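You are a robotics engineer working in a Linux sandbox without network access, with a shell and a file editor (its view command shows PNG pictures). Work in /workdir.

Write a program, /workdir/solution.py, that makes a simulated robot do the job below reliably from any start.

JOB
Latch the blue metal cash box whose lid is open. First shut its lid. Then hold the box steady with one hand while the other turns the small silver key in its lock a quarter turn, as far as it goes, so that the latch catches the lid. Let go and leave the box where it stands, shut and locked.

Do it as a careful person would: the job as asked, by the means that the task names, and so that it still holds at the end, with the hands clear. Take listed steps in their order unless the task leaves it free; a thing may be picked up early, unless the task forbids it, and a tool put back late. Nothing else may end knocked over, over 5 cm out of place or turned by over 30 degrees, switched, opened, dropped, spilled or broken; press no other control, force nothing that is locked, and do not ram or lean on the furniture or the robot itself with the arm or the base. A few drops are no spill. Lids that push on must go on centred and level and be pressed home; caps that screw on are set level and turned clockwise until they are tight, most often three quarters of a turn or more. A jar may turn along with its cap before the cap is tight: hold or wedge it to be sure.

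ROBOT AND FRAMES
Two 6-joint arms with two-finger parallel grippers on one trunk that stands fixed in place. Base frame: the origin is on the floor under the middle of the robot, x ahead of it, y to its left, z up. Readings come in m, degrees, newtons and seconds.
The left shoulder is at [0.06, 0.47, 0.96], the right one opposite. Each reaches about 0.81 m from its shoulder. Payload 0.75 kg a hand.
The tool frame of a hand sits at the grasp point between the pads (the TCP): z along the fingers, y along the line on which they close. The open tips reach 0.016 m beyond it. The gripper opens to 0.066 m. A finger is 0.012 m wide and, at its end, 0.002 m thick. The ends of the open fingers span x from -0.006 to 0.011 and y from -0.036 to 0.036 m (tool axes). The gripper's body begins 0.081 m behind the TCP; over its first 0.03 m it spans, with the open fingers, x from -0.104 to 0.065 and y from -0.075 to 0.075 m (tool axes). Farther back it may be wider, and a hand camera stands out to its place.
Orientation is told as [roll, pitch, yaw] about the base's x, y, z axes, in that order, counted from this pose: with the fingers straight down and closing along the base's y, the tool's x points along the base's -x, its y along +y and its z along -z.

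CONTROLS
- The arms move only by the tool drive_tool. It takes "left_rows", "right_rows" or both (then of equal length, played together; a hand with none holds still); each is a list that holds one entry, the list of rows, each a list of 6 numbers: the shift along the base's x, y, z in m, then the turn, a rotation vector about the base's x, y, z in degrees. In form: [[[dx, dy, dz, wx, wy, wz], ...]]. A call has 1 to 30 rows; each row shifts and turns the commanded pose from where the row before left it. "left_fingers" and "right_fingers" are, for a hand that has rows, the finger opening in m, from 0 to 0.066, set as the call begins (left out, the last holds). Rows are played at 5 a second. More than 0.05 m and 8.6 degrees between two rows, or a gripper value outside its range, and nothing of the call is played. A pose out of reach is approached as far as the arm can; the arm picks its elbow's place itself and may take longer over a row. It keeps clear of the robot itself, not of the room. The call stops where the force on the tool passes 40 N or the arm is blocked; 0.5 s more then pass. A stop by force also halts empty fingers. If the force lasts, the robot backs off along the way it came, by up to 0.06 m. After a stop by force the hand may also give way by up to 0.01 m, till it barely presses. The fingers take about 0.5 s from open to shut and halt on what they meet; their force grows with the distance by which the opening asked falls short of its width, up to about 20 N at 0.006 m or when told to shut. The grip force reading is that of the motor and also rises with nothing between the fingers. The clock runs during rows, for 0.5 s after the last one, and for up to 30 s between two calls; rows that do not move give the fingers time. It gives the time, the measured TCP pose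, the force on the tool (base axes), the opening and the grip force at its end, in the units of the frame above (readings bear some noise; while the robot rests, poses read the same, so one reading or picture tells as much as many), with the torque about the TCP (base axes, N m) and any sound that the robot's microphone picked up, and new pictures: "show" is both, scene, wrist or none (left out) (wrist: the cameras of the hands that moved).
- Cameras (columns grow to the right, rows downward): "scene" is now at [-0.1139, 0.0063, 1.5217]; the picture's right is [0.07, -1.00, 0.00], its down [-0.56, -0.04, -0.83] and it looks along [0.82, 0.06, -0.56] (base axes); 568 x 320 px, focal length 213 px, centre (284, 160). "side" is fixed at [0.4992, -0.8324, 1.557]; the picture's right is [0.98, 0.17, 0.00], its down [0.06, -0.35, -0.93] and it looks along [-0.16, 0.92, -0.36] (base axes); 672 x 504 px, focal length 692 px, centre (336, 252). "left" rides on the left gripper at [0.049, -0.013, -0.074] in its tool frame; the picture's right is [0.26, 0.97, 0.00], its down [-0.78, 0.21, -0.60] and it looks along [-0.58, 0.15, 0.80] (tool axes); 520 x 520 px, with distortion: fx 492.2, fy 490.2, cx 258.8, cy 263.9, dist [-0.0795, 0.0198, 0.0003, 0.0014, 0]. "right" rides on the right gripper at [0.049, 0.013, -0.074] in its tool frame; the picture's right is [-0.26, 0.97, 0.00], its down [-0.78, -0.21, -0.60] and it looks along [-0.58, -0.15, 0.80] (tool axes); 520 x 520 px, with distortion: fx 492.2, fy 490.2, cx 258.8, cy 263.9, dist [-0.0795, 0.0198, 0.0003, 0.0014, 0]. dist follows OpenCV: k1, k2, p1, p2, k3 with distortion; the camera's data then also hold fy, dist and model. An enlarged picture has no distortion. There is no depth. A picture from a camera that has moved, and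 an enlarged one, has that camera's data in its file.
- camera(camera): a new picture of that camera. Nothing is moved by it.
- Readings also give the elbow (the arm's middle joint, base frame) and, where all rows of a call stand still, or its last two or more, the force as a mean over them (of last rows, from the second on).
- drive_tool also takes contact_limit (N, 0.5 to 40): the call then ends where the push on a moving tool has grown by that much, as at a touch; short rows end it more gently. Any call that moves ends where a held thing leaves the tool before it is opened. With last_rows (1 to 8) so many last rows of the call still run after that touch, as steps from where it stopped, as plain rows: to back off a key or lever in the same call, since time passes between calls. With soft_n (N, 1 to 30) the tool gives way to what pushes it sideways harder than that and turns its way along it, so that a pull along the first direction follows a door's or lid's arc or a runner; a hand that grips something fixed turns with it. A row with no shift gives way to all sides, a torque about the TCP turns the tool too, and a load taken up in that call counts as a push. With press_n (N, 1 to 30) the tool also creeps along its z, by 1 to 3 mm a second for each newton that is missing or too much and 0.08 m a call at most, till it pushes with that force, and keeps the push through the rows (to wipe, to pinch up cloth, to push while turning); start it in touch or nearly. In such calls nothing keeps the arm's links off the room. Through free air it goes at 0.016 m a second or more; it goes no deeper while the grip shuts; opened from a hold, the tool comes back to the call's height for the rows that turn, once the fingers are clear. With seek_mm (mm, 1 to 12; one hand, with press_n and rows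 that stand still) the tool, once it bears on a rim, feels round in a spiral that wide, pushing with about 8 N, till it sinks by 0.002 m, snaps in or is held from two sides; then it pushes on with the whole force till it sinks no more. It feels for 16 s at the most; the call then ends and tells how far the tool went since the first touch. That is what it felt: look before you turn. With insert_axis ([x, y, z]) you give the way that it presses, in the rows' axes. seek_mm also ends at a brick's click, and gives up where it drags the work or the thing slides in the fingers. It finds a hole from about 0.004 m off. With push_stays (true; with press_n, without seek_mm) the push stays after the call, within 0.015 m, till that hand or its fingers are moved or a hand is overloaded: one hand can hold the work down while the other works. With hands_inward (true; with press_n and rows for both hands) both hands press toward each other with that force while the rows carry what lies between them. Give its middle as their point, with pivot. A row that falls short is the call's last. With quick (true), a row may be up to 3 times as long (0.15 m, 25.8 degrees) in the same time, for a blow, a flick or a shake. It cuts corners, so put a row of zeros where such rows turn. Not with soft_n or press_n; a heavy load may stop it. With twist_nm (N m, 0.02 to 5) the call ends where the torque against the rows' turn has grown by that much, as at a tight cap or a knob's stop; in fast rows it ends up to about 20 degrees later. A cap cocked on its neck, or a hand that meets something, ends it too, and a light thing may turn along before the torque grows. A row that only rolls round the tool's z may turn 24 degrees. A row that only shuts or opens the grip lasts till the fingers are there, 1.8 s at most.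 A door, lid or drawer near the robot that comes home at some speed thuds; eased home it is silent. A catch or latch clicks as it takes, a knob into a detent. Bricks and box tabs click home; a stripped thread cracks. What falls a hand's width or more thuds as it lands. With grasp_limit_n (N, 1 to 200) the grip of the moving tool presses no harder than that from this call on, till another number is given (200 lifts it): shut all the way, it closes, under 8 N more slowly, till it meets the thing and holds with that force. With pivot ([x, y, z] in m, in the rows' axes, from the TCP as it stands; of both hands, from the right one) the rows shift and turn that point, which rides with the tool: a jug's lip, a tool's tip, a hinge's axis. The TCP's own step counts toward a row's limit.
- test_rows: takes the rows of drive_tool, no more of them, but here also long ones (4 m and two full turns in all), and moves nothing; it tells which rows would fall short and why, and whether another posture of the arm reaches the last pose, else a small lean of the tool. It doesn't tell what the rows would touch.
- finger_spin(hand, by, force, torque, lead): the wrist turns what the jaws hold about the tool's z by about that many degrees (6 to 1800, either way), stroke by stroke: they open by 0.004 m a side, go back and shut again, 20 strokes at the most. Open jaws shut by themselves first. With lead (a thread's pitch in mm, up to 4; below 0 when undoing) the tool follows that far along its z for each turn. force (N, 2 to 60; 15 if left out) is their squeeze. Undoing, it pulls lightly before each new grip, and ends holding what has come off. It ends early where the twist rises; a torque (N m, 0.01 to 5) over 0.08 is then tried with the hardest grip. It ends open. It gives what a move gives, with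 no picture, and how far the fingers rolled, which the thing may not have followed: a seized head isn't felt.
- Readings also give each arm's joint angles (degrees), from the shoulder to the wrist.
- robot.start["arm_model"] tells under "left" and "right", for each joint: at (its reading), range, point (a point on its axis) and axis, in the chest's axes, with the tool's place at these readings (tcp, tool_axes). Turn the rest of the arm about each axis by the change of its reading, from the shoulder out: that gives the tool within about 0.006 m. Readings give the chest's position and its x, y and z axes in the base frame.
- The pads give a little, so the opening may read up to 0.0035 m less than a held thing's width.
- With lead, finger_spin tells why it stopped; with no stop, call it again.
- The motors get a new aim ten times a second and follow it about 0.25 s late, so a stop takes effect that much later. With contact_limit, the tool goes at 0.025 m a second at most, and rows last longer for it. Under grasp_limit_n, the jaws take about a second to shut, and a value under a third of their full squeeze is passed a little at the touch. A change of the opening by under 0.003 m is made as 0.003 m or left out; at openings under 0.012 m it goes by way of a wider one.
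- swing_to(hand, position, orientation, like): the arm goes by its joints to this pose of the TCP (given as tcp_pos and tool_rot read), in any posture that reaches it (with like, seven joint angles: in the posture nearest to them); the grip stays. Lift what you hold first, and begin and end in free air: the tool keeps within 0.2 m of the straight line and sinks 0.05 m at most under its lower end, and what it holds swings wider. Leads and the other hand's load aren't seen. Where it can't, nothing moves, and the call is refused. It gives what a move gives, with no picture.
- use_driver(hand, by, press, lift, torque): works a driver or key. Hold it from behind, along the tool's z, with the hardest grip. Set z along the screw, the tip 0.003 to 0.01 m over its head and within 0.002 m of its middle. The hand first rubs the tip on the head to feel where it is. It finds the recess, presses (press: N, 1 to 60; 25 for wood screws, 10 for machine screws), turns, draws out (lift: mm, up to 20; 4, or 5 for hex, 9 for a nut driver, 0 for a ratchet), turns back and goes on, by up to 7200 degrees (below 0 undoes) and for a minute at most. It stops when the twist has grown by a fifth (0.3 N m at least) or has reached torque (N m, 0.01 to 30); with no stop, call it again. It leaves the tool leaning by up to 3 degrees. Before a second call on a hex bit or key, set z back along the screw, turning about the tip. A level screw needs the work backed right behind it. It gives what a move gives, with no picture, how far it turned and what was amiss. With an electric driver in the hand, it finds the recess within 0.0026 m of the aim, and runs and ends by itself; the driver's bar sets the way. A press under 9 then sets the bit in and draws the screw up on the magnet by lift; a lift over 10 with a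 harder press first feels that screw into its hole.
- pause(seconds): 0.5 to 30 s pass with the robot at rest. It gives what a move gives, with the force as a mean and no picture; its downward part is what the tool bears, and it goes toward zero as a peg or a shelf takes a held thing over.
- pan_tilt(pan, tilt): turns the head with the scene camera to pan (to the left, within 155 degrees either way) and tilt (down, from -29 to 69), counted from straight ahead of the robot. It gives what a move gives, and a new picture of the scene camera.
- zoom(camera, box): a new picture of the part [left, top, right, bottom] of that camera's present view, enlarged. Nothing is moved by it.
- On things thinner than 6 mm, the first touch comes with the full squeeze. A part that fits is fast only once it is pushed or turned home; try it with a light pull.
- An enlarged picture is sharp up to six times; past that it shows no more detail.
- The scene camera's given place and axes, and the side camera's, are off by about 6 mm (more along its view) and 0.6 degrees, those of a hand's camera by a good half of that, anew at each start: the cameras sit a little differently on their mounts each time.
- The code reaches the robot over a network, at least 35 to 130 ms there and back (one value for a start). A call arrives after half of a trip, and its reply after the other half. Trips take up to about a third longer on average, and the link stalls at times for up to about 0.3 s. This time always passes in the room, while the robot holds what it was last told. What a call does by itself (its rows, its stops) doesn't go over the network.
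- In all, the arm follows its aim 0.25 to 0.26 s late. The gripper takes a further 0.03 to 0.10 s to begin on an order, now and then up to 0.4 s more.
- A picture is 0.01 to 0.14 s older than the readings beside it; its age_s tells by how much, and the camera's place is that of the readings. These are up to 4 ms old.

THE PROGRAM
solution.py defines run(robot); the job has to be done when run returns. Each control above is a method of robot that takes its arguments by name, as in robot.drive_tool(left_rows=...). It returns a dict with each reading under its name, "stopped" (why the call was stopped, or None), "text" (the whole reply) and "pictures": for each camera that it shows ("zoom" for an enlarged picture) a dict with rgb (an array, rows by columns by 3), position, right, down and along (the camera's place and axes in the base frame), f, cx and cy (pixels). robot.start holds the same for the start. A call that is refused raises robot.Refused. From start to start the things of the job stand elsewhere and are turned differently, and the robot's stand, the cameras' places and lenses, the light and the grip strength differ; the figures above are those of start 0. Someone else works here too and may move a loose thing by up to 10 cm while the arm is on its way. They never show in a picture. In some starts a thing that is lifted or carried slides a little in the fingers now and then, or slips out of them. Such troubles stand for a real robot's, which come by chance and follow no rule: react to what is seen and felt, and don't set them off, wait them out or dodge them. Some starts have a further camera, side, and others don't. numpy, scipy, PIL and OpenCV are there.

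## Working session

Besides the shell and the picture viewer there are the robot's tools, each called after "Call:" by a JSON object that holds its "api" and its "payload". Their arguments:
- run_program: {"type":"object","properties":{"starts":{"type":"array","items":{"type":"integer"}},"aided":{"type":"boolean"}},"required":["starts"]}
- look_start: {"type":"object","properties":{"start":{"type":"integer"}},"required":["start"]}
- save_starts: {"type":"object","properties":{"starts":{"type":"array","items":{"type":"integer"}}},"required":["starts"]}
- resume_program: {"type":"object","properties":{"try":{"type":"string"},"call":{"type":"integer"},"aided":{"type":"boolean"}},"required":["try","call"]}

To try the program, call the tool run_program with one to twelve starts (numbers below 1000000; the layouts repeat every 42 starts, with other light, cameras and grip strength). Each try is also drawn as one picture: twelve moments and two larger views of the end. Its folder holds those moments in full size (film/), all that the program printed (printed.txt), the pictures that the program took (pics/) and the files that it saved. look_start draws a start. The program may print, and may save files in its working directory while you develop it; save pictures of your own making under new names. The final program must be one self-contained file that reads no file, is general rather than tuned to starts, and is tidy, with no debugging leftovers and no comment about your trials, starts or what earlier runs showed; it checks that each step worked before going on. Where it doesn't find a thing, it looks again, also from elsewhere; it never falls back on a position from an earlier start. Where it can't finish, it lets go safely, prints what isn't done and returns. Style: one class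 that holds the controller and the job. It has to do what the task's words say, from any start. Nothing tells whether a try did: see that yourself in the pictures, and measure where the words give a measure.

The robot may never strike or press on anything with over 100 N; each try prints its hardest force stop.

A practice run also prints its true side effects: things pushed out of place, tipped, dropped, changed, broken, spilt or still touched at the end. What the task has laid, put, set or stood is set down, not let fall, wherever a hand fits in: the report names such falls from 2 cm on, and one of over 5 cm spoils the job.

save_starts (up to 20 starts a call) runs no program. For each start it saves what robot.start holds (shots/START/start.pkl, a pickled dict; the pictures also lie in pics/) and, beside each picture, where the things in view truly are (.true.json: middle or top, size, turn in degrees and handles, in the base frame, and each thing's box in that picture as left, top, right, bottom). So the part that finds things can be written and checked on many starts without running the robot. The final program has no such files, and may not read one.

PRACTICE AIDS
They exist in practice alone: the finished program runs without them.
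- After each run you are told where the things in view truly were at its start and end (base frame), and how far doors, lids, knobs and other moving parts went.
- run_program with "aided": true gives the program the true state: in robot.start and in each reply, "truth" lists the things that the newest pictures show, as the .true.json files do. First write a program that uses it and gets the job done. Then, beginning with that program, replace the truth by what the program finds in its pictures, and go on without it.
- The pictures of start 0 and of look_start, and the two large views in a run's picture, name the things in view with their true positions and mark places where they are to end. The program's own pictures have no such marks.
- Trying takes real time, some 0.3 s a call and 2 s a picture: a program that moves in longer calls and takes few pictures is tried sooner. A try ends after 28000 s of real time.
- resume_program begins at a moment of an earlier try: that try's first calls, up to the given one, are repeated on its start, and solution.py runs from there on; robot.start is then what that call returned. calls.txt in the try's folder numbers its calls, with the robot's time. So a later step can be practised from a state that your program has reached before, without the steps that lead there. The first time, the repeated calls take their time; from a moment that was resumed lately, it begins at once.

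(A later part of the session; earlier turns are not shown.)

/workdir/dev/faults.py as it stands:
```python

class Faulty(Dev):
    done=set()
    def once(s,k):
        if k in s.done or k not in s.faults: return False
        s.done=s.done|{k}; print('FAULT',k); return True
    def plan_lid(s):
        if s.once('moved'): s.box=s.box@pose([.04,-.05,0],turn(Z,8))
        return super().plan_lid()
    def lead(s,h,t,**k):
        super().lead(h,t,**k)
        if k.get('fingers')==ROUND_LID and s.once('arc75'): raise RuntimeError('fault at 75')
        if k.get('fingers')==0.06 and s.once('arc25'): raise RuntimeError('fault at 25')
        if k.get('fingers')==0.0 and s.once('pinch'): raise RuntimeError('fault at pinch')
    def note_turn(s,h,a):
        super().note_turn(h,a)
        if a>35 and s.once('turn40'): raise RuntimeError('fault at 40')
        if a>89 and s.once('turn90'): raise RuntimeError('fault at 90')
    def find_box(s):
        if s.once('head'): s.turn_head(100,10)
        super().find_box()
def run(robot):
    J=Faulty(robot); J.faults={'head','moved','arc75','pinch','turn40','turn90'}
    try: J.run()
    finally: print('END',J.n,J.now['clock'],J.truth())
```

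```bash
cd /workdir/dev; ls; cat build.sh; wc -l vis.py arm.py grips.py ctl.py job.py hooks.py faults.py
```

```text
arm.py
arm_old1.py
base.py
build.sh
cal.py
ctl.py
ctl_old1.py
ctl_old2.py
dbg.py
e1.py
e2.py
e3.py
e4.py
e5.py
e5a.py
e6.py
e7.py
faults.py
fing.pkl
fing0.py
fing1.py
grips.py
hooks.py
job.py
job_old2.py
kin.py
ld.py
lib.py
mont.py
off.py
summ.py
t1.py
t10.py
t11.py
t12.py
t13.py
t14.py
t15.py
t16.py
t17.py
t18.py
t19.py
t2.py
t20.py
t21.py
t22.py
t3.pkl
t3.py
t4.py
t5.py
t6.py
t7.py
t8.py
t9.py
vis.py
vis_old3.py
cd /workdir/dev && cat vis.py arm.py grips.py ctl.py job.py hooks.py $@ > ../solution.py
  409 vis.py
  135 arm.py
   36 grips.py
  329 ctl.py
  218 job.py
   73 hooks.py
   25 faults.py
 1225 total
```

```bash
cd /workdir/dev; cat vis.py
```

```text
"""Shuts the lid of the blue cash box, holds the box down with one hand and locks it with the other."""
import contextlib
import itertools
from types import SimpleNamespace

import cv2
import numpy as np
from scipy.spatial.transform import Rotation

X, Y, Z = np.eye(3)
HANDS = ("left", "right")
OTHER = {"left": "right", "right": "left"}

# ---------------------------------------------------------------- poses (4 x 4 matrices)


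def unit(v):
    return np.asarray(v, float) / np.linalg.norm(v)


def turn(axis, degrees):
    return cv2.Rodrigues(unit(axis) * np.radians(degrees))[0]


def rotvec(rot):
    return Rotation.from_matrix(rot).as_rotvec(degrees=True)


def pose(place=(0, 0, 0), rot=np.eye(3)):
    out = np.eye(4)
    out[:3, :3], out[:3, 3] = rot, place
    return out


def inv(a):
    return pose(-a[:3, :3].T @ a[:3, 3], a[:3, :3].T)


def carry(a, points):
    return np.asarray(points) @ a[:3, :3].T + a[:3, 3]


def axes(z, x):
    """The rotation with this z axis whose x axis is nearest to x."""
    z = unit(z)
    x = unit(x - z * np.dot(x, z))
    return np.column_stack([x, np.cross(z, x), z])


def gap(a, b):
    """The shift (m) and turn (degrees) that lead from pose a to pose b."""
    return np.r_[b[:3, 3] - a[:3, 3], rotvec(b[:3, :3] @ a[:3, :3].T)]


def stepped(a, step):
    return pose(a[:3, 3] + step[:3], cv2.Rodrigues(np.radians(step[3:6]))[0] @ a[:3, :3])


# ---------------------------------------------------------------- the shape of the cash box
# Box frame: origin in the middle of the rim, x from the lock to the hinge, y along the hinge, z up.
# Lid frame: origin on the hinge; key frame: origin on the face of the lock. Both lie as the box frame
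# when the lid is shut and the key is unlocked (its bow level).

HALF_DEPTH, HALF_WIDTH, BODY_HEIGHT, LID_HEIGHT = 0.075, 0.105, 0.052, 0.024
HINGE = np.array([0.077, 0, 0])
LOCK = np.array([-HALF_DEPTH, 0, -0.024])
BOW_END = 0.0315
AJAR = 15  # degrees up to which the holding hand presses the lid home
BENCH = -0.1  # the box stands on a ream of paper


def block(xs, ys, zs, radius=0.0):
    """Points on the edges of a block whose upright edges are rounded."""
    ring = []
    for k, (i, j) in enumerate(((1, 1), (0, 1), (0, 0), (1, 0))):
        centre = xs[i] + radius * (1 - 2 * i), ys[j] + radius * (1 - 2 * j)
        for a in np.radians(90 * k + np.linspace(0, 90, 5 if radius else 1)):
            ring.append(np.add(centre, radius * np.array([np.cos(a), np.sin(a)])))
    dense = [a + (b - a) * t for a, b in zip(ring, ring[1:] + ring[:1])
             for t in np.arange(0, 1, 0.02 / max(np.linalg.norm(b - a), 0.02))]
    return np.array([[*p, z] for p in dense for z in zs])


def disc(xs, radius):
    return np.array([[x, radius * np.cos(a), radius * np.sin(a)]
                     for x in xs for a in np.linspace(0, 2 * np.pi, 32, endpoint=False)])


SOLIDS = (
    ("body", block((-HALF_DEPTH, HALF_DEPTH), (-HALF_WIDTH, HALF_WIDTH), (-BODY_HEIGHT, 0), 0.004)),
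    ("lid", block((-0.153, -0.0025), (-0.106, 0.106), (0.0007, 0.023))),
    ("lid", block((-0.164, -0.152), (-0.085, -0.031), (0.005, 0.0115))),
    ("key", disc((-0.002, 0), 0.0111)),
    ("key", block((-0.013, 0), (-0.004, 0.004), (-0.001, 0.001))),
    ("key", block((-BOW_END, -0.012), (-0.0105, 0.0105), (-0.0015, 0.0015))),
)


def part_poses(lid, key):
    """Where the parts lie in the box frame; lid and key in degrees from shut and from unlocked."""
    return {"body": pose(), "lid": pose(HINGE, turn(Y, lid)), "key": pose(LOCK, turn(X, key))}


# ---------------------------------------------------------------- the shape of the hand (tool frame)

DOWN = np.diag([-1.0, 1.0, -1.0])
TIP_Z, PAD_X = 0.0155, 0.004


def finger_edges(opening):
    """For each finger, the line of its outline: back of the finger, tip, inner edge."""
    line = np.array([[0.0172, 0.0196, -0.0245], [0.0091, 0.0024, TIP_Z], [0.0091, 0, TIP_Z],
                     [-0.0007, 0, TIP_Z], [-0.0204, 0.0055, -0.0395]]) + [0, opening / 2, 0]
    return [line * [1, side, 1] for side in (-1, 1)]


# ---------------------------------------------------------------- pictures

GLARE = 130  # paint that mirrors a lamp or a window this brightly no longer looks blue


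def make_view(picture):
    """An undistorted picture with its pinhole model and a map of how blue each pixel is."""
    rgb = np.ascontiguousarray(picture["rgb"])
    f = np.array([picture["f"], picture.get("fy", picture["f"])], float)
    centre = np.array([picture["cx"], picture["cy"]], float)
    if picture.get("dist") is not None:
        lens = np.array([[f[0], 0, centre[0]], [0, f[1], centre[1]], [0, 0, 1]])
        rgb = cv2.undistort(rgb, lens, np.array(picture["dist"], float))
    rgb = cv2.GaussianBlur(rgb.astype(np.float32), (0, 0), 0.8)
    camera = pose(picture["position"], axes(picture["along"], np.array(picture["right"], float)))
    return SimpleNamespace(rgb=rgb, blue=np.log((rgb[..., 2] + 8) / (rgb[..., 1] + 8)), f=f, centre=centre - 0.5,
                           camera=camera, size=np.array(rgb.shape[1::-1]), hidden=np.zeros(rgb.shape[:2], np.uint8))


def pixels(view, points):
    """The pixels of points in the camera's frame."""
    return points[..., :2] / points[..., 2:] * view.f + view.centre


def sample(image, at, border=cv2.BORDER_REPLICATE, fill=0, mode=cv2.INTER_LINEAR):
    at = at.astype(np.float32)
    return cv2.remap(image, at[..., 0], at[..., 1], mode, borderMode=border, borderValue=fill)


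def fill(image, polygon, value):
    cv2.fillConvexPoly(image, np.round(polygon * 8).astype(np.int32), value, shift=3)


def hide_fingers(view, mount, opening):
    """Marks the pixels that the hand's own fingers cover."""
    for line, side in zip(finger_edges(opening), (-1, 1)):
        root = np.array([[x, side * (opening / 2 + y), -0.05] for x in (-0.024, 0.024) for y in (0, 0.035)])
        at = pixels(view, carry(inv(mount), np.vstack([line, root]))).astype(np.float32)
        fill(view.hidden, cv2.convexHull(at)[:, 0], 1)
    view.hidden = cv2.dilate(view.hidden, np.ones((9, 9), np.uint8))


def draw_box(view, box, lid, key):
    """The box as the camera would see it (box: its pose in the camera's frame): a picture with 1 for
    blue paint and 2 for the lock and key, and each solid's part, outline in pixels and outline in 3D."""
    parts = part_poses(lid, key)
    facing_lock = inv(box)[0, 3] < -HALF_DEPTH - 0.01
    labels = np.zeros(view.size[::-1], np.uint8)
    hulls = []
    for part, points in SOLIDS:
        seen = carry(box @ parts[part], points)
        ahead = seen[:, 2] > 0.015
        if ahead.sum() < 4 or (part == "key" and not facing_lock):
            continue
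        at = pixels(view, seen[ahead])
        order = cv2.convexHull(at.astype(np.float32), returnPoints=False)[:, 0]
        fill(labels, at[order], 2 if part == "key" else 1)
        hulls.append((part, at[order], points[ahead][order], seen[ahead][order, 2]))
    return labels, hulls


def box_outline(view, box, lid, key):
    """Points along the border of the blue paint: their part, place in that part, pixel and the normal
    that leads off the paint."""
    labels, hulls = draw_box(view, box, lid, key)
    names, places, spots, normals = [], [], [], []
    for part, at, points, depth in hulls:
        length = np.r_[0, np.cumsum(np.linalg.norm(np.roll(at, -1, 0) - at, axis=1))]
        along = np.arange(1, length[-1], 2.5 if part == "key" else 4.0)
        i = np.searchsorted(length, along) - 1
        j = (i + 1) % len(at)
        t = ((along - length[i]) / (length[i + 1] - length[i]))[:, None]
        spots.append(at[i] + t * (at[j] - at[i]))
        near, far = (1 - t) / depth[i, None], t / depth[j, None]
        places.append((near * points[i] + far * points[j]) / (near + far))
        normal = (at[j] - at[i])[:, ::-1] * [1, -1] / (length[i + 1] - length[i])[:, None]
        normals.append(-normal if part == "key" else normal)
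        names += [part] * len(along)
    if not names:
        return None
    names, places, spots, normals = np.array(names), np.vstack(places), np.vstack(spots), np.vstack(normals)
    keep = ((spots > 5) & (spots < view.size - 6)).all(1)
    if inv(box)[2, 3] < 0.004 - BODY_HEIGHT:  # seen from so low, what the box stands on hides its foot
        keep &= places[:, 2] > 0.012 - BODY_HEIGHT
    if not keep.any():
        return None
    names, places, spots, normals = names[keep], places[keep], spots[keep], normals[keep]
    beside = spots[:, None] + normals[:, None] * np.array([-2.0, 2.0])[:, None]
    inner, outer = sample(labels, beside, mode=cv2.INTER_NEAREST).T
    covered = sample(view.hidden, beside, mode=cv2.INTER_NEAREST).any(1)
    keep = (inner == 1) & (outer == np.where(names == "key", 2, 0)) & ~covered
    return SimpleNamespace(part=names[keep], place=places[keep], at=spots[keep], normal=normals[keep])


def outline_pixels(view, outline, box, lid, key):
    """Where the points of an outline are seen when the box lies otherwise."""
    seen = np.empty_like(outline.place)
    for name, part in part_poses(lid, key).items():
        own = outline.part == name
        seen[own] = carry(box @ part, outline.place[own])
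    return pixels(view, seen)


def paint_border(view, outline, reach):
    """How far along each normal the paint ends, and how clearly (0 where no border is seen). Paint that is seen
    at a slant mirrors the room and looks pale, so within a short reach any change of colour counts as well."""
    width = 3 if reach < 8 else 5
    steps = np.arange(-reach - width - 1, reach + width + 2.0)
    line = outline.at[:, None] + outline.normal[:, None] * steps[:, None]
    blind = sample(view.hidden, line, cv2.BORDER_CONSTANT, 1, cv2.INTER_NEAREST).astype(np.float32)
    kernel = np.r_[np.ones(width), 0, -np.ones(width)][None] / width
    drop = cv2.filter2D(sample(view.blue, line), -1, kernel)
    if reach < 12:
        change = np.linalg.norm(cv2.filter2D(np.sqrt(sample(view.rgb, line)), -1, kernel), axis=2)
        drop = np.maximum(drop, 0) + 0.1 * np.tanh(change)
    drop *= (cv2.filter2D(blind, -1, np.abs(kernel)) < 1e-3) & (np.abs(steps) <= reach)
    best = (drop * np.exp(-0.5 * (steps / reach) ** 2)).argmax(1)
    clarity = np.clip((drop[np.arange(len(best)), best] - 0.04) / 0.08, 0, 1)

    fine = steps[best, None] + np.arange(-3, 3.1, 0.5)
    colour = sample(view.rgb, outline.at[:, None] + outline.normal[:, None] * fine[..., None])
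    change = colour[:, -1] - colour[:, 0]
    slope = np.maximum(np.einsum("nsc,nc->ns", np.diff(colour, axis=1), change), 1e-6) ** 2
    return ((fine[:, 1:] - 0.25) * slope).sum(1) / slope.sum(1), clarity


def fit_box(view, state, start, root, reaches):
    """Fits the outline of the box to the picture. state(x) gives the box's pose in the camera's frame,
    the lid's angle and the key's; x is expected near zero, with the covariance root @ root.T."""
    x = np.array(start, float)
    for reach in reaches:
        outline = box_outline(view, *state(x))
        if outline is None or len(outline.at) < 25:
            return None
        offset, clarity = paint_border(view, outline, reach)
        moved = np.array([outline_pixels(view, outline, *state(x + 1e-3 * step)) for step in root.T])
        slopes = ((moved - outline.at) * outline.normal).sum(2).T / 1e-3
        move, scale = np.zeros(len(x)), max(reach / 4, 0.8)
        for _ in range(6):
            weight = clarity / (1 + ((offset - slopes @ move) / scale) ** 2) / (4 * scale) ** 2
            firmness = slopes.T @ (slopes * weight[:, None]) + np.eye(len(x))
            move = np.linalg.solve(firmness, slopes.T @ (weight * offset) - np.linalg.solve(root, x))
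        x += root @ move
    agrees = (np.abs(offset - slopes @ move) < 2.0) & (clarity > 0.2)
    glare = sample(view.rgb, (outline.at - 4 * outline.normal)[None])[0].min(1) > GLARE
    return SimpleNamespace(x=x, covariance=root @ np.linalg.solve(firmness, root.T), slopes=slopes,
                           support=agrees.sum(), match=agrees.sum() / np.where(glare & ~agrees, 0.3, 1).sum(),
                           agrees=agrees, outline=outline,  # DEV
                           surprise=np.sum(np.linalg.solve(root, x) ** 2))


def best_fit(fits):
    return max(filter(None, fits), key=lambda fit: fit.match - 0.003 * fit.surprise, default=None)


def likely_shifts(view, box, lid, key, reach, count):
    """The shifts in pixels that lay the drawn box's outline best on borders of blue paint."""
    small = 2
    size = (view.size + 2 * reach) // small
    wide = SimpleNamespace(f=view.f / small, centre=(view.centre + reach) / small, size=size,
                           hidden=np.zeros(size[::-1], np.uint8))
    outline = box_outline(wide, box, lid, key)
    if outline is None or not len(outline.at):
        return []
    free = cv2.dilate(view.hidden, np.ones((7, 7), np.uint8)) == 0
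    smooth = cv2.GaussianBlur(np.maximum(view.blue, np.percentile(view.blue, 30)), (0, 0), 4)
    across, down = (cv2.Sobel(smooth, cv2.CV_32F, *order) / 8 * free for order in ((1, 0), (0, 1)))
    steps = np.arange(-reach, reach + 1, 4.0)
    shifts = np.stack(np.meshgrid(steps, steps), -1).reshape(-1, 2)
    at = outline.at * small - reach + shifts[:, None]
    drop = -(sample(across, at, cv2.BORDER_CONSTANT) * outline.normal[:, 0]
             + sample(down, at, cv2.BORDER_CONSTANT) * outline.normal[:, 1])
    score = np.clip(drop, -0.008, 0.016).sum(1) * np.exp(-0.3 * (shifts ** 2).sum(1) / reach ** 2)
    found = []
    for _ in range(count):
        found.append(shifts[score.argmax()])
        score[np.linalg.norm(shifts - found[-1], axis=1) < 24] = -np.inf
    return found


def track_box(view, state, covariance, reach):
    """The best fit of the box within reach (pixels) of where state puts it; None if it is out of view."""
    root = np.linalg.cholesky(covariance)
    zero = np.zeros(len(root))
    outline = box_outline(view, *state(zero))
    if outline is None or len(outline.at) < 25:
        return None
    rest = outline_pixels(view, outline, *state(zero))
    rates = np.stack([(outline_pixels(view, outline, *state(1e-3 * step)) - rest).mean(0) for step in root.T], 1) / 1e-3
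    starts = [root @ np.linalg.pinv(rates) @ shift for shift in likely_shifts(view, *state(zero), reach, 3)]
    fits = [fit_box(view, state, start, root, (20, 16, 12, 8, 6, 4, 3, 3)) for start in starts]
    fits += [fit_box(view, state, zero, root, reaches) for reaches in ((30, 24, 16, 12, 8, 6, 4, 3), (8, 6, 4, 3, 3))]
    fit = best_fit(fits)
    if fit is None:
        return None
    # Other poses give nearly the same outline: start again from those along which it changes least.
    rates, ways = np.linalg.eigh(fit.slopes.T @ fit.slopes / len(fit.slopes))
    steps = [root @ ways[:, i] * min(12 / rates[i] ** 0.5, 2) for i in np.flatnonzero(rates > 1)[:3]]
    return best_fit([fit] + [fit_box(view, state, fit.x + far * step, root, (10, 8, 6, 4, 3, 3))
                             for step in steps for far in (-1, -0.4, 0.4, 1)])


def box_guesses(view):
    """Rough (pose, lid angle) pairs for patches of blue paint that are shaped like the box, the best first."""
    smooth = cv2.GaussianBlur(view.blue, (0, 0), 1.5)
    top = np.percentile(smooth, 99.6)
    guesses = []
    for level in (top - 0.06, top - 0.11, top - 0.16):
        mask = cv2.morphologyEx((smooth > level).astype(np.uint8), cv2.MORPH_CLOSE, np.ones((3, 3), np.uint8))
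        count, labels, stats, middles = cv2.connectedComponentsWithStats(mask)
        for i in sorted(range(1, count), key=lambda i: -stats[i, 4])[:2]:
            if stats[i, 4] < 150:
                continue
            ray = view.camera[:3, :3] @ np.r_[(middles[i] - view.centre) / view.f, 1]
            for lid, yaw in itertools.product((105, 60, 0), range(-75, 76, 15)):
                box = pose(view.camera[:3, 3] + 0.8 * ray, turn(Z, yaw))
                for _ in range(3):
                    seen = inv(view.camera) @ box
                    drawn = (draw_box(view, seen, lid, 0)[0] > 0).astype(np.uint8)
                    sums = cv2.moments(drawn)
                    if sums["m00"] < 20:
                        break
                    shift = (middles[i] - np.array([sums["m10"], sums["m01"]]) / sums["m00"]) / view.f
                    place = (seen[:3, 3] + np.r_[shift, 0] * seen[2, 3]) * np.sqrt(sums["m00"] / stats[i, 4])
                    box[:3, 3] = carry(view.camera, place)
                both = np.count_nonzero(drawn & (labels == i))
                if 0.3 < seen[2, 3] < 1.6:
                    guesses.append((both / (sums["m00"] + stats[i, 4] - both), box, lid))
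    return [guess[1:] for guess in sorted(guesses, key=lambda guess: -guess[0])[:8]]


def place_box(view, box, lid, key, reach):
    """Fits the upright box near this pose in a picture from the head camera."""
    def state(x):
        return inv(view.camera) @ stepped(box, x[:6]), lid + x[6], key

    fit = track_box(view, state, np.diag([0.03, 0.03, 0.03, 0.5, 0.5, 8, 8]) ** 2, reach)
    if fit:
        fit.box, fit.lid = stepped(box, fit.x[:6] * [1, 1, 1, 0, 0, 1]), lid + fit.x[6]
    return fit


def key_angle(view, box):
    """The key's angle, by the bright end face of its bow (box: its pose in the camera's frame); None if unclear."""
    angles = np.arange(-30, 150.0)
    face = np.array([[[-BOW_END, y, z] for y in np.linspace(-0.009, 0.009, 13)] for z in (-0.0025, 0, 0.0025)])
    shifts = np.array(list(itertools.product([0], *[np.linspace(-0.002, 0.002, 9)] * 2)))
    scores = []
    for angle in angles:
        points = carry(part_poses(0, angle)["key"], face) + shifts[:, None, None]
        at = pixels(view, carry(box, points)).reshape(len(shifts), -1, 2)
        tone = np.sqrt(sample(view.rgb, at)[..., :2].mean(2)).reshape(len(shifts), 3, -1)
        scores.append(np.clip(tone[:, 1] - np.maximum(tone[:, 0], tone[:, 2]), -1, 6).mean(1).max())
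    best = np.argmax(scores)
    rival = np.array(scores)[np.abs((angles - angles[best] + 90) % 180 - 90) > 25].max()
    return angles[best] if scores[best] > 1.2 * max(rival, 0.6) else None


def finger_points(opening):
    """Points on the outline of the fingers, and the outline's direction at each."""
    points, directions = [], []
    for line in finger_edges(opening):
        for i, count in ((0, 30), (2, 12), (3, 40)):
            points += [line[i] + t * (line[i + 1] - line[i]) for t in (np.arange(count) + 1) / (count + 1)]
            directions += [line[i + 1] - line[i]] * count
    return np.array(points), np.array(directions)


def fit_mount(view, mount, opening):
    """Corrects the hand camera's pose in the tool frame by where it sees the fingers. Gives the pose
    and the share of the fingers' outline that was found."""
    points, directions = finger_points(opening)
    points, directions = carry(inv(mount), points), directions @ mount[:3, :3]
    tangent = pixels(view, points + 1e-3 * directions) - pixels(view, points)
    normal = tangent[:, ::-1] * [1, -1] / np.linalg.norm(tangent, axis=1, keepdims=True)
    tone = np.sqrt(view.rgb + 4)
    across, down = (cv2.Sobel(tone, cv2.CV_32F, *order) / 8 for order in ((1, 0), (0, 1)))

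    def strength(at):
        change = (sample(across, at, cv2.BORDER_CONSTANT) * normal[:, :1]
                  + sample(down, at, cv2.BORDER_CONSTANT) * normal[:, 1:])
        return np.linalg.norm(change, axis=-1)

    shift = np.zeros(3)
    for span, count in (((0.009, 0.009, 0.012), (37, 37, 17)), ((0.0006, 0.0006, 0.0015), (9, 9, 11))):
        grid = shift + np.array(list(itertools.product(*map(np.linspace, np.negative(span), span, count))))
        scores = [np.minimum(strength(pixels(view, points - chunk[:, None])), 0.4 if span[0] > 0.001 else 0.8).sum(1)
                  for chunk in np.array_split(grid, 20)]
        shift = grid[np.concatenate(scores).argmax()]
    at = pixels(view, points - shift)
    inside = ((at > 3) & (at < view.size - 4)).all(1)
    found = np.max([strength((at + normal * s)[None])[0] for s in (-1, 0, 1)], axis=0) > 0.15
    return mount @ pose(shift), found[inside].mean()
```

```bash
cd /workdir/dev; cat arm.py grips.py ctl.py
```

```text
# ---------------------------------------------------------------- the arms

JOINTS = [0, 1, 3, 4, 5, 6]  # the third reading belongs to no joint
STEP_SCALE = np.array([1, 1, 1, 0.0035, 0.0035, 0.0035])  # metres that a shift or a degree counts for


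def make_arm(model, chest):
    rot = np.array(model["tool_axes"], float)
    tool = pose(model["tcp"], axes(rot[2], rot[0]))
    axis = np.array(model["axis"], float)[JOINTS] @ chest[:3, :3].T
    axis /= np.linalg.norm(axis, axis=1, keepdims=True)
    return SimpleNamespace(home=np.array(model["at"], float)[JOINTS], limits=np.array(model["range"], float)[JOINTS],
                           point=carry(chest, np.array(model["point"], float)[JOINTS]), axis=axis,
                           cross=np.cross(np.eye(3), axis[:, None]), tool=chest @ tool)


def corrected(arm, offsets, shift):
    """The arm whose joints stand this much beyond their readings and which is shifted as a whole."""
    return SimpleNamespace(**{**vars(arm), "home": arm.home - offsets, "point": arm.point + shift,
                              "tool": pose(shift) @ arm.tool})


def forward(arm, joints):
    """The tool's pose at these joint angles, with a point on each joint's axis and that axis."""
    angle = np.radians(joints - arm.home)[:, None, None]
    turns = np.eye(3) + np.sin(angle) * arm.cross + (1 - np.cos(angle)) * arm.cross @ arm.cross
    rot, shift, points, spins = np.eye(3), np.zeros(3), [], []
    for own, point, axis in zip(turns, arm.point, arm.axis):
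        points.append(rot @ point + shift)
        spins.append(rot @ axis)
        rot = rot @ own
        shift = points[-1] - rot @ point
    return pose(shift, rot) @ arm.tool, np.array(points), np.array(spins)


def rates(arm, joints):
    """The tool's shift (m) and turn (degrees) for a degree of each joint."""
    tool, points, spins = forward(arm, joints)
    return np.vstack([np.radians(np.cross(spins, tool[:3, 3] - points)).T, spins.T])


def joint_step(arm, joints, step):
    """The change of the joints that moves the tool by a small step."""
    scaled = rates(arm, joints) * STEP_SCALE[:, None]
    return np.linalg.solve(scaled.T @ scaled + 2e-9 * np.eye(6), scaled.T @ (step * STEP_SCALE))


def solve(arm, target, seed):
    """Joint angles for a pose of the tool, found from the seed on; None if it is out of reach."""
    joints = np.array(seed, float)
    for _ in range(30):
        error = gap(forward(arm, joints)[0], target)
        if np.linalg.norm(error * STEP_SCALE) < 2e-5:
            return joints
        step = joint_step(arm, joints, error)
        joints += step * min(1, 30 / np.abs(step).max())
        joints[2] = np.clip(joints[2], 3, 177)
    return None


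def folded(joints):
    """By how many degrees the hand is bent back farther than the forearm leaves room for."""
    return np.abs(joints[..., 4]) - np.interp(np.abs(joints[..., 3]), [40, 95], [116, 92])


def within(arm, joints, margin):
    return bool((np.minimum(joints - arm.limits[:, 0], arm.limits[:, 1] - joints) > margin).all() and folded(joints) < 0)


def postures(arm, target, margin=8):
    """Every posture within the joints' ranges that gives this pose."""
    wrist = carry(target, carry(inv(arm.tool), arm.point[4])) - arm.point[1]
    span = np.linalg.norm(arm.point[2] - arm.point[1]) + np.linalg.norm(arm.point[4] - arm.point[2])
    if np.linalg.norm(wrist) > span:
        return []
    bearing = np.degrees(np.arctan2(wrist[1], wrist[0])) * arm.axis[0, 2]
    joints = solve(arm, target, [bearing, 20, 90, 40, 60, 0])
    if joints is None:
        return []
    both = joints, joints * [1, 1, 1, 1, -1, 1] + [0, 0, 0, 180, 0, 180]
    return [q for q in ((q + 180) % 360 - 180 for q in both) if within(arm, q, margin)]


def follow(arm, poses, joints):
    """The postures along a chain of poses, from this posture on; None where the arm cannot keep to it."""
    chain = []
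    for target in poses:
        joints = solve(arm, target, joints)
        if joints is None or not within(arm, joints, 6) or abs(joints[4]) < 10:
            return None
        chain.append(joints)
    return np.array(chain)


def strain(arm, chain):
    """Grows as a chain of postures nears a stretched arm, a straight or folded wrist or a joint's end."""
    room = np.minimum(chain - arm.limits[:, 0], arm.limits[:, 1] - chain).min(0)
    return (np.maximum(25 - room, 0).sum() + np.interp(chain[:, 2].min(), [0, 50, 62], [100, 9, 0])
            + max(30 - np.abs(chain[:, 4]).min(), 0) + 3 * max(folded(chain).max() + 8, 0))


def between(a, b, shift=0.02, degrees=6):
    """Poses on the straight way from a to b, in steps of at most this size."""
    step = gap(a, b)
    count = int(max(np.linalg.norm(step[:3]) / shift, np.linalg.norm(step[3:]) / degrees)) + 1
    return [stepped(a, step * (i + 1) / count) for i in range(count)]


HAND_BALLS = np.array(
    [[PAD_X, side * y, z, r] for y, z, r in
     ((0.036, 0.008, 0.009), (0.045, -0.025, 0.02), (0.052, -0.06, 0.025), (0.055, -0.096, 0.025)) for side in (-1, 1)]
    + [[0, 0, -0.096, 0.03], [0.048, 0, -0.08, 0.025], [-0.075, 0, -0.112, 0.035], [0, 0, -0.15, 0.04]])
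ON_HAND, BEHIND_FINGERS = slice(0, len(HAND_BALLS)), slice(6, None)
ON_FOREARM = slice(len(HAND_BALLS), len(HAND_BALLS) + 5)
FAR_AWAY = np.array([[0, 0, 9.0, 0]])


def arm_balls(arm, joints):
    """Balls (x, y, z, radius) that enclose the hand with open fingers, the forearm and the upper arm."""
    tool, points, _ = forward(arm, joints)
    links = [[*(points[a] + t * (points[b] - points[a])), 0.04]
             for a, b in ((4, 2), (2, 1)) for t in (0, 0.2, 0.4, 0.6, 0.8)]
    return np.vstack([np.column_stack([carry(tool, HAND_BALLS[:, :3]), HAND_BALLS[:, 3]]), links])


def ball_gap(a, b):
    return (np.linalg.norm(a[:, None, :3] - b[:, :3], axis=2) - a[:, None, 3] - b[:, 3]).min()


def block_gap(balls, frame, low, high):
    """The least distance of the balls from a block that spans from low to high in this frame."""
    at = carry(inv(frame), balls[:, :3])
    return (np.linalg.norm(at - np.clip(at, low, high), axis=1) - balls[:, 3]).min()


# ---------------------------------------------------------------- the hand at the box (box frame)

WIDE, ROUND_LID, ROUND_KEY = 0.066, 0.042, 0.03  # finger openings
HOLD_SPOTS = ((-0.012, 0.045), (-0.028, 0.06), (-0.042, 0.072))  # on the lid, ever nearer to its corner


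def lid_grip(style, angle, depth=0.016, opening=ROUND_LID, slack=0.0):
    """The tool with a finger on each face of the lid, reaching depth in from its side, the inner finger
    slack away from it. As the lid comes down the fingers dip, so that it can slide off the inner one."""
    side, first_dip, slant = style
    dip = np.interp(angle, [20, 70, 100], [30, max(first_dip, 0), first_dip])
    rot = turn(Z, side * slant) @ turn(X, side * dip) @ axes(-side * Y, -X)
    depth += opening * max(-np.sin(np.radians(dip)), 0)
    tip = np.array([-0.128, side * (HALF_WIDTH - depth), min(-depth * np.tan(np.radians(dip)), 0.02) - slack])
    return part_poses(angle, 0)["lid"] @ pose(tip - rot @ [PAD_X, -np.sign(rot[2, 1]) * opening / 2, TIP_Z], rot)


def before_lid(style, angle, depth):
    """The tool with the lid's side midway between the wide open fingers."""
    return lid_grip(style, angle, depth, WIDE, (WIDE - LID_HEIGHT) / 2)


def hold_grip(style, height=0.0):
    """The tool with its fingertips at this height over the shut lid."""
    side, spot, heading, pitch, roll = style
    rot = axes(turn(Z, -side * heading) @ turn(Y, pitch) @ X, -Z) @ turn(Z, roll)
    return pose([spot[0], side * spot[1], LID_HEIGHT + height] - rot @ [PAD_X, 0, TIP_Z], rot)


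def key_grip(angle, back=0.0, up=0.0):
    """The tool with the bow of the key flat between its pads, or this far before it. It slopes down a
    little, to keep the gripper's body off the bench."""
    rot = axes(turn(Y, 8) @ X, -Y) @ turn(Z, angle)
    return pose(LOCK + [-0.023, 0, up] - rot @ [0.002, 0, 0.004 + back], rot)


# ---------------------------------------------------------------- the controller and the job

# The least lead (degrees) by which a joint's aim has to run ahead before friction lets it go down or up.
BREAKAWAY = np.array([[-0.08, -1.25, -0.5, -0.1, -0.1, -0.05], [0.08, -0.2, 0.0, 0.1, 0.1, 0.05]])
# What is unknown of a hand's true pose: an offset of each joint, and a further shift and turn.
HAND_DOUBT = np.diag([1.0, 1.0, 1.0, 2.5, 2.0, 2.5, 0.012, 0.012, 0.012, 0.8, 0.8, 0.8]) ** 2
HAND_DRIFT = np.diag([0.0] * 6 + [0.005] * 3 + [1.2] * 3) ** 2


class CashBoxJob:
    """Drives the robot through the job. A step that does not work raises a RuntimeError that says why."""

    def __init__(self, robot):
        self.robot = robot
        self.now, self.last = dict(robot.start), robot.start
        chest = pose(self.now["chest position"], np.array(self.now["chest axes"], float).T)
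        self.model = {h: make_arm(self.now["arm_model"][h], chest) for h in HANDS}
        self.home = {h: self.joints(h) for h in HANDS}
        self.way_out = {h: [] for h in HANDS}
        self.aim = {h: self.read_pose(h) for h in HANDS}
        self.forget_errors()
        self.mount, self.mount_match = {}, {}
        for h in HANDS:
            view = make_view(self.now["pictures"][h])
            self.mount[h], self.mount_match[h] = fit_mount(view, inv(self.read_pose(h)) @ view.camera, self.opening(h))
        self.head = make_view(self.now["pictures"]["scene"])
        self.box, self.lid, self.key = None, 0.0, 0.0
        self.shut = self.locked = False
        self.tried = []
        self.random = np.random.default_rng(0)

    # ------------------------------------------------------------ readings

    def call(self, control, **arguments):
        reply = getattr(self.robot, control)(**arguments)
        self.now.update(reply)
        if "clock" in reply:
            self.last = reply
        return reply

    def joints(self, hand):
        return np.array(self.now[hand + "_joint angles"], float)[JOINTS]

    def opening(self, hand):
        return self.now[hand + "_gripper_width"]

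    def read_pose(self, hand):
        rot = Rotation.from_euler("xyz", self.now[hand + "_tool_rot"], degrees=True).as_matrix()
        return pose(self.now[hand + "_tcp_pos"], rot @ DOWN)

    def forget_errors(self):
        """Takes the readings at face value until the hands' cameras show how they err."""
        self.arm = dict(self.model)
        self.error = {h: np.zeros(12) for h in HANDS}
        self.doubt = {h: HAND_DOUBT for h in HANDS}
        self.looked_from = {h: self.joints(h) for h in HANDS}

    def correction(self, hand, joints):
        """The matrix that turns a hand's errors into the step from its pose as read to its true pose."""
        return np.hstack([rates(self.model[hand], joints), np.eye(6)])

    def tool(self, hand):
        """The hand's true pose, as far as its pictures have shown it."""
        return stepped(self.read_pose(hand), self.correction(hand, self.joints(hand)) @ self.error[hand])

    def as_read(self, hand, target, joints):
        """What the readings say when the hand, near this posture, truly is at the target."""
        return stepped(target, -self.correction(hand, joints) @ self.error[hand])

    # ------------------------------------------------------------ looking

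    def hide_arms(self, view, hands, box):
        """Marks the pixels in which these arms may cover a box at this pose."""
        for hand in hands:
            balls = arm_balls(self.arm[hand], self.joints(hand))
            seen = carry(inv(view.camera), balls[:, :3])
            nearer = np.linalg.norm(seen, axis=1) < np.linalg.norm(box[:3, 3] - view.camera[:3, 3]) + 0.1
            for centre, radius in zip(seen[nearer], balls[nearer, 3]):
                if centre[2] > 0.08:
                    at = tuple(int(v) for v in pixels(view, centre))
                    cv2.circle(view.hidden, at, int(view.f[0] * (radius + 0.012) / centre[2]), 1, -1)

    def zoom_on(self, point, radius):
        """An enlarged picture from the head camera of all within radius of the point; None if it is out of view."""
        seen = carry(inv(self.head.camera), point)
        at, half = pixels(self.head, seen), self.head.f[0] * radius / seen[2]
        if seen[2] < 0.1 or (at < 0.6 * half).any() or (at > self.head.size - 0.6 * half).any():
            return None
        frame = np.clip([at - half, at + half], 0, self.head.size).astype(int)
        return make_view(self.call("zoom", camera="scene", box=frame.ravel().tolist())["pictures"]["zoom"])

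    def turn_head(self, pan, tilt):
        reply = self.call("pan_tilt", pan=float(pan), tilt=float(np.clip(tilt, -29, 69)))
        self.head = make_view(reply["pictures"]["scene"])

    def inspect(self, box, lid):
        """The fit of a box near this pose in an enlarged picture from the head camera; None if there is none."""
        view = self.zoom_on(carry(box, [0.02, 0, 0.04]), 0.19)
        if view is None:
            way = box[:3, 3] - self.head.camera[:3, 3]
            self.turn_head(*np.degrees([np.arctan2(way[1], way[0]), -np.arcsin(unit(way)[2])]))
            view = self.zoom_on(carry(box, [0.02, 0, 0.04]), 0.19)
        if view is None:
            return None
        self.hide_arms(view, HANDS, box)
        fit = place_box(view, box, lid, self.key, 40)
        self.note("place", view, fit)  # DEV
        if fit is None or fit.match < 0.7 or fit.support < 60:
            return None
        if self.box is not None:  # a picture tells distance poorly, and the box stays at its height
            eye, way = view.camera[:3, 3], fit.box[:3, 3] - view.camera[:3, 3]
            fit.box[:3, 3] = eye + way * (self.box[2, 3] - eye[2]) / way[2]
        return fit

    def search(self):
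        """The fit of the box anywhere in the head camera's present view; None if it is not seen."""
        self.head = make_view(self.call("camera", camera="scene")["pictures"]["scene"])
        rough = filter(None, [place_box(self.head, box, lid, self.key, 12) for box, lid in box_guesses(self.head)])
        fits = (self.inspect(fit.box, fit.lid) for fit in sorted(rough, key=lambda fit: -fit.match)[:3])
        return next(filter(None, fits), None)

    def find_box(self):
        """Finds the box and its lid with the head camera, turning the head where they are not seen."""
        for direction in (None, (0, 40), (35, 40), (-35, 40), (0, 20), (0, 60), (70, 35), (-70, 35)):
            if direction:
                self.turn_head(*direction)
            fit = self.search()
            if fit:
                self.box, self.lid = fit.box, fit.lid
                for hand in HANDS:
                    self.doubt[hand] = self.doubt[hand] + 2 * HAND_DRIFT
                return
        raise RuntimeError("the cash box is not to be seen")

    def watch_box(self):
        """Checks with the head camera that nobody has moved the box."""
        fit = self.inspect(self.box, self.lid) or self.search()
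        self.note_watch(fit)  # DEV
        if fit and np.linalg.norm(gap(self.box, fit.box) * STEP_SCALE) > 0.014:
            self.box, self.lid = fit.box, fit.lid
            raise RuntimeError("the box has been moved")

    def look(self, hand, lid_doubt=1.0):
        """Takes a picture with the hand's camera and learns from the box in it where the hand truly is and how
        the lid stands. Gives the picture, or None if it does not agree with the box."""
        view = make_view(self.call("camera", camera=hand)["pictures"][hand])
        if self.mount_match[hand] < 0.9 and self.opening(hand) > 0.025:
            mount, match = fit_mount(view, self.mount[hand], self.opening(hand))
            if match > self.mount_match[hand]:
                self.mount[hand], self.mount_match[hand] = mount, match
        view.camera = self.tool(hand) @ self.mount[hand]
        hide_fingers(view, self.mount[hand], self.opening(hand))
        self.hide_arms(view, [OTHER[hand]], self.box)
        joints, read = self.joints(hand), self.read_pose(hand)
        correction = self.correction(hand, joints)
        doubt = np.diag([0.0] * 12 + [lid_doubt ** 2])
        moved = np.linalg.norm(joints - self.looked_from[hand])
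        doubt[:12, :12] = self.doubt[hand] + HAND_DRIFT * min(0.2 + moved / 40, 1.5)

        def state(x):
            camera = stepped(read, correction @ (self.error[hand] + x[:12])) @ self.mount[hand]
            return inv(camera) @ self.box, self.lid + x[12], self.key

        fit = track_box(view, state, doubt, 120)
        self.note("look " + hand, view, fit)  # DEV
        if fit is None or fit.match < 0.7 or fit.support < 60 or fit.surprise > 45:
            return None
        self.error[hand] = self.error[hand] + fit.x[:12]
        self.doubt[hand], self.looked_from[hand] = fit.covariance[:12, :12], joints
        self.arm[hand] = corrected(self.model[hand], self.error[hand][:6], self.error[hand][6:9])
        self.lid = max(self.lid + fit.x[12], 0.0)
        view.camera = self.tool(hand) @ self.mount[hand]
        return view

    def read_key(self, view):
        """Takes the key's angle from a picture that look gave. Tells whether it could be seen."""
        angle = view and key_angle(view, inv(view.camera) @ self.box)
        self.note_key(angle)  # DEV
        if angle is not None:
            self.key = float(np.clip(angle, 0, 90))
        return angle is not None

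    # ------------------------------------------------------------ moving

    def play(self, hand, aims, fingers=None, rest=0, **options):
        """Sends the hand's aim through these poses. Gives the reason if the move was stopped."""
        rows, last = [], self.aim[hand]
        for aim in aims:
            for part in between(last, aim, 0.045, 8):
                rows.append(gap(last, part).tolist())
                last = part
        rows += [[0.0] * 6] * rest
        if fingers is not None:
            options[hand + "_fingers"] = fingers
        for first in range(0, len(rows), 30):
            stopped = self.call("drive_tool", **{hand + "_rows": [rows[first:first + 30]]}, **options)["stopped"]
            if stopped:
                self.aim[hand] = self.read_pose(hand)
                return stopped
        self.aim[hand] = last
        return None

    def aims_for(self, hand, targets):
        """Where to aim for these true poses: ahead of them, against sag and friction."""
        arm, joints, read = self.model[hand], self.joints(hand), self.read_pose(hand)
        lead = joint_step(arm, joints, gap(read, self.aim[hand]))
        aims = []
        for target in targets:
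            wanted = self.as_read(hand, target, joints)
            step = joint_step(arm, joints, gap(read, wanted))
            lead = np.where(step < -0.1, np.minimum(lead, BREAKAWAY[0]), lead)
            lead = np.where(step > 0.1, np.maximum(lead, BREAKAWAY[1]), lead)
            joints, read = joints + step, wanted
            aims.append(stepped(wanted, rates(arm, joints) @ lead))
        return aims

    def lead(self, hand, targets, **options):
        """Moves the hand through these true poses. The joints' friction alone may stop it, so it goes on once."""
        for _ in range(2):
            stopped = self.play(hand, self.aims_for(hand, targets), **options)
            if not stopped:
                return
            distances = [np.linalg.norm(gap(self.tool(hand), target) * STEP_SCALE) for target in targets]
            targets = targets[np.argmin(distances or [0]):]
        raise RuntimeError(f"the {hand} hand was stopped: {stopped}")

    def move(self, hand, target, speed=0.1, **options):
        """Moves the hand straight to a true pose (speed in m a second)."""
        self.lead(hand, between(self.tool(hand), target, speed / 5), **options)

    def settle(self, hand, target, shift=0.0015, speed=0.1, **options):
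        """Moves the hand to a true pose and corrects it until it rests there."""
        for _ in range(8):
            self.move(hand, target, speed, rest=1, **options)
            left = gap(self.tool(hand), target)
            if np.linalg.norm(left[:3]) < shift and np.linalg.norm(left[3:]) < 500 * shift:
                return
        if np.linalg.norm(left[:3]) > 3 * shift:
            raise RuntimeError(f"the {hand} hand does not get to its place")

    def set_fingers(self, hand, opening):
        self.play(hand, [], fingers=opening, rest=3)

    def clearance(self, hand, joints, others, lid=None, parts=slice(None)):
        """How far this posture keeps from the box, the bench, what stands behind it and the robot itself."""
        whole = arm_balls(self.arm[hand], joints)
        balls = whole[parts]
        in_box = carry(inv(self.box), balls[:, :3])
        lid = self.box @ part_poses(self.lid if lid is None else lid, 0)["lid"]
        return min(
            block_gap(balls, self.box, (LOCK[0] - BOW_END, -HALF_WIDTH, -1), (HINGE[0], HALF_WIDTH, 0)),
            block_gap(balls, lid, (-0.165, -HALF_WIDTH, 0), (0, HALF_WIDTH, LID_HEIGHT)),
            block_gap(balls, self.box, (-0.09, -0.16, -1), (0.14, 0.16, -BODY_HEIGHT)),
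            block_gap(balls, pose(), (-1, -0.15, 0), (-0.06, 0.15, 2)),
            (in_box[:, 2] - balls[:, 3])[:-3].min() - BENCH,
            0.33 - (in_box[:, 0] + balls[:, 3]).max(),
            ball_gap(whole[ON_HAND][:-1], whole[ON_FOREARM][1:]) + 0.05,
            ball_gap(balls, others))

    def other_balls(self, hand):
        return arm_balls(self.arm[OTHER[hand]], self.joints(OTHER[hand]))

    def routes(self, hand, goal):
        """Free ways by the joints from the present posture to the goal, the short ones first."""
        arm, start, others = self.arm[hand], self.joints(hand), self.other_balls(hand)
        ends = [self.clearance(hand, q, others) - 0.004 for q in (start, goal)]

        def free(a, b):
            for t in self.random.permutation(np.linspace(0, 1, int(np.abs(b - a).max() / 5) + 2)):
                q = a + t * (b - a)
                need = min(0.045, *(room + 0.001 * np.abs(q - end).max() for room, end in zip(ends, (start, goal))))
                if not within(arm, q, 2) or self.clearance(hand, q, others) < need:
                    return False
            return True

        if free(start, goal):
            yield [goal]
        for spread in np.linspace(5, 40, 300):
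            lift = np.array([0, -1, -0.3, 0, 0, 0]) * spread
            noise = self.random.normal(size=(2, 6)) * spread * [0.4, 0.3, 0.4, 0.7, 0.7, 0.7]
            for stops in ([(start + goal) / 2 + lift + noise[0]], [start + lift + noise[0] / 2, goal + lift + noise[1] / 2]):
                if all(free(a, b) for a, b in zip([start] + stops, stops + [goal])):
                    yield stops + [goal]

    def swing(self, hand, goal):
        """Takes the arm straight by its joints to a posture, in short swings."""
        start = self.joints(hand)
        count = int(np.abs(goal - start).max() / 50) + 1
        for i in range(count):
            joints = start + (goal - start) * (i + 1) / count
            tool = forward(self.model[hand], joints + BREAKAWAY.mean(0))[0]
            stopped = self.call("swing_to", hand=hand, position=tool[:3, 3].tolist(), like=np.insert(joints, 2, 0).tolist(),
                                orientation=Rotation.from_matrix(tool[:3, :3] @ DOWN).as_euler("xyz", degrees=True).tolist())["stopped"]
            self.aim[hand] = self.read_pose(hand) if stopped else tool
            if stopped:
                raise RuntimeError(f"the {hand} arm was stopped: {stopped}")

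    def travel(self, hand, goal):
        """Takes the arm through free air to a posture. Tells whether there was a way."""
        for attempt in range(5):
            route = next(itertools.islice(self.routes(hand, goal), attempt, None), None)
            if route is None:
                break
            try:
                for joints in route:
                    self.swing(hand, joints)
                return True
            except self.robot.Refused:
                continue
        return False

    def viewpoints(self, hand, near):
        """Postures close to this one from which the hand's camera sees the whole box, the best first.
        A low view is a poor one: from there the lid mirrors the room."""
        arm, others = self.arm[hand], self.other_balls(hand)
        camera = forward(arm, near)[0] @ self.mount[hand]
        middle = carry(self.box, [0.02, 0, 0.03] if self.lid > 45 else [-0.02, 0, -0.015])
        bearing = np.degrees(np.arctan2(*(camera[:3, 3] - middle)[1::-1]))
        found = []
        for swing, height, distance, roll in itertools.product(
                (0, -20, 20, -45, 45), (15, 30, 45, 60), (0.26, 0.32), (0, -40, 40)):
            way = -turn(Z, bearing + swing) @ turn(Y, -height) @ X
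            looking = pose(middle - distance * way, axes(way, camera[:3, 0]) @ turn(Z, roll) @ turn(X, -8))
            joints = solve(arm, looking @ inv(self.mount[hand]), near)
            if joints is not None and within(arm, joints, 8) and self.clearance(hand, joints, others) > 0.04:
                found.append((np.linalg.norm((joints - near) * [1, 1, 1, 1, 1, 0.5]) + 50 * (height < 30), joints))
        return [joints for _, joints in sorted(found, key=lambda pair: pair[0])]
```

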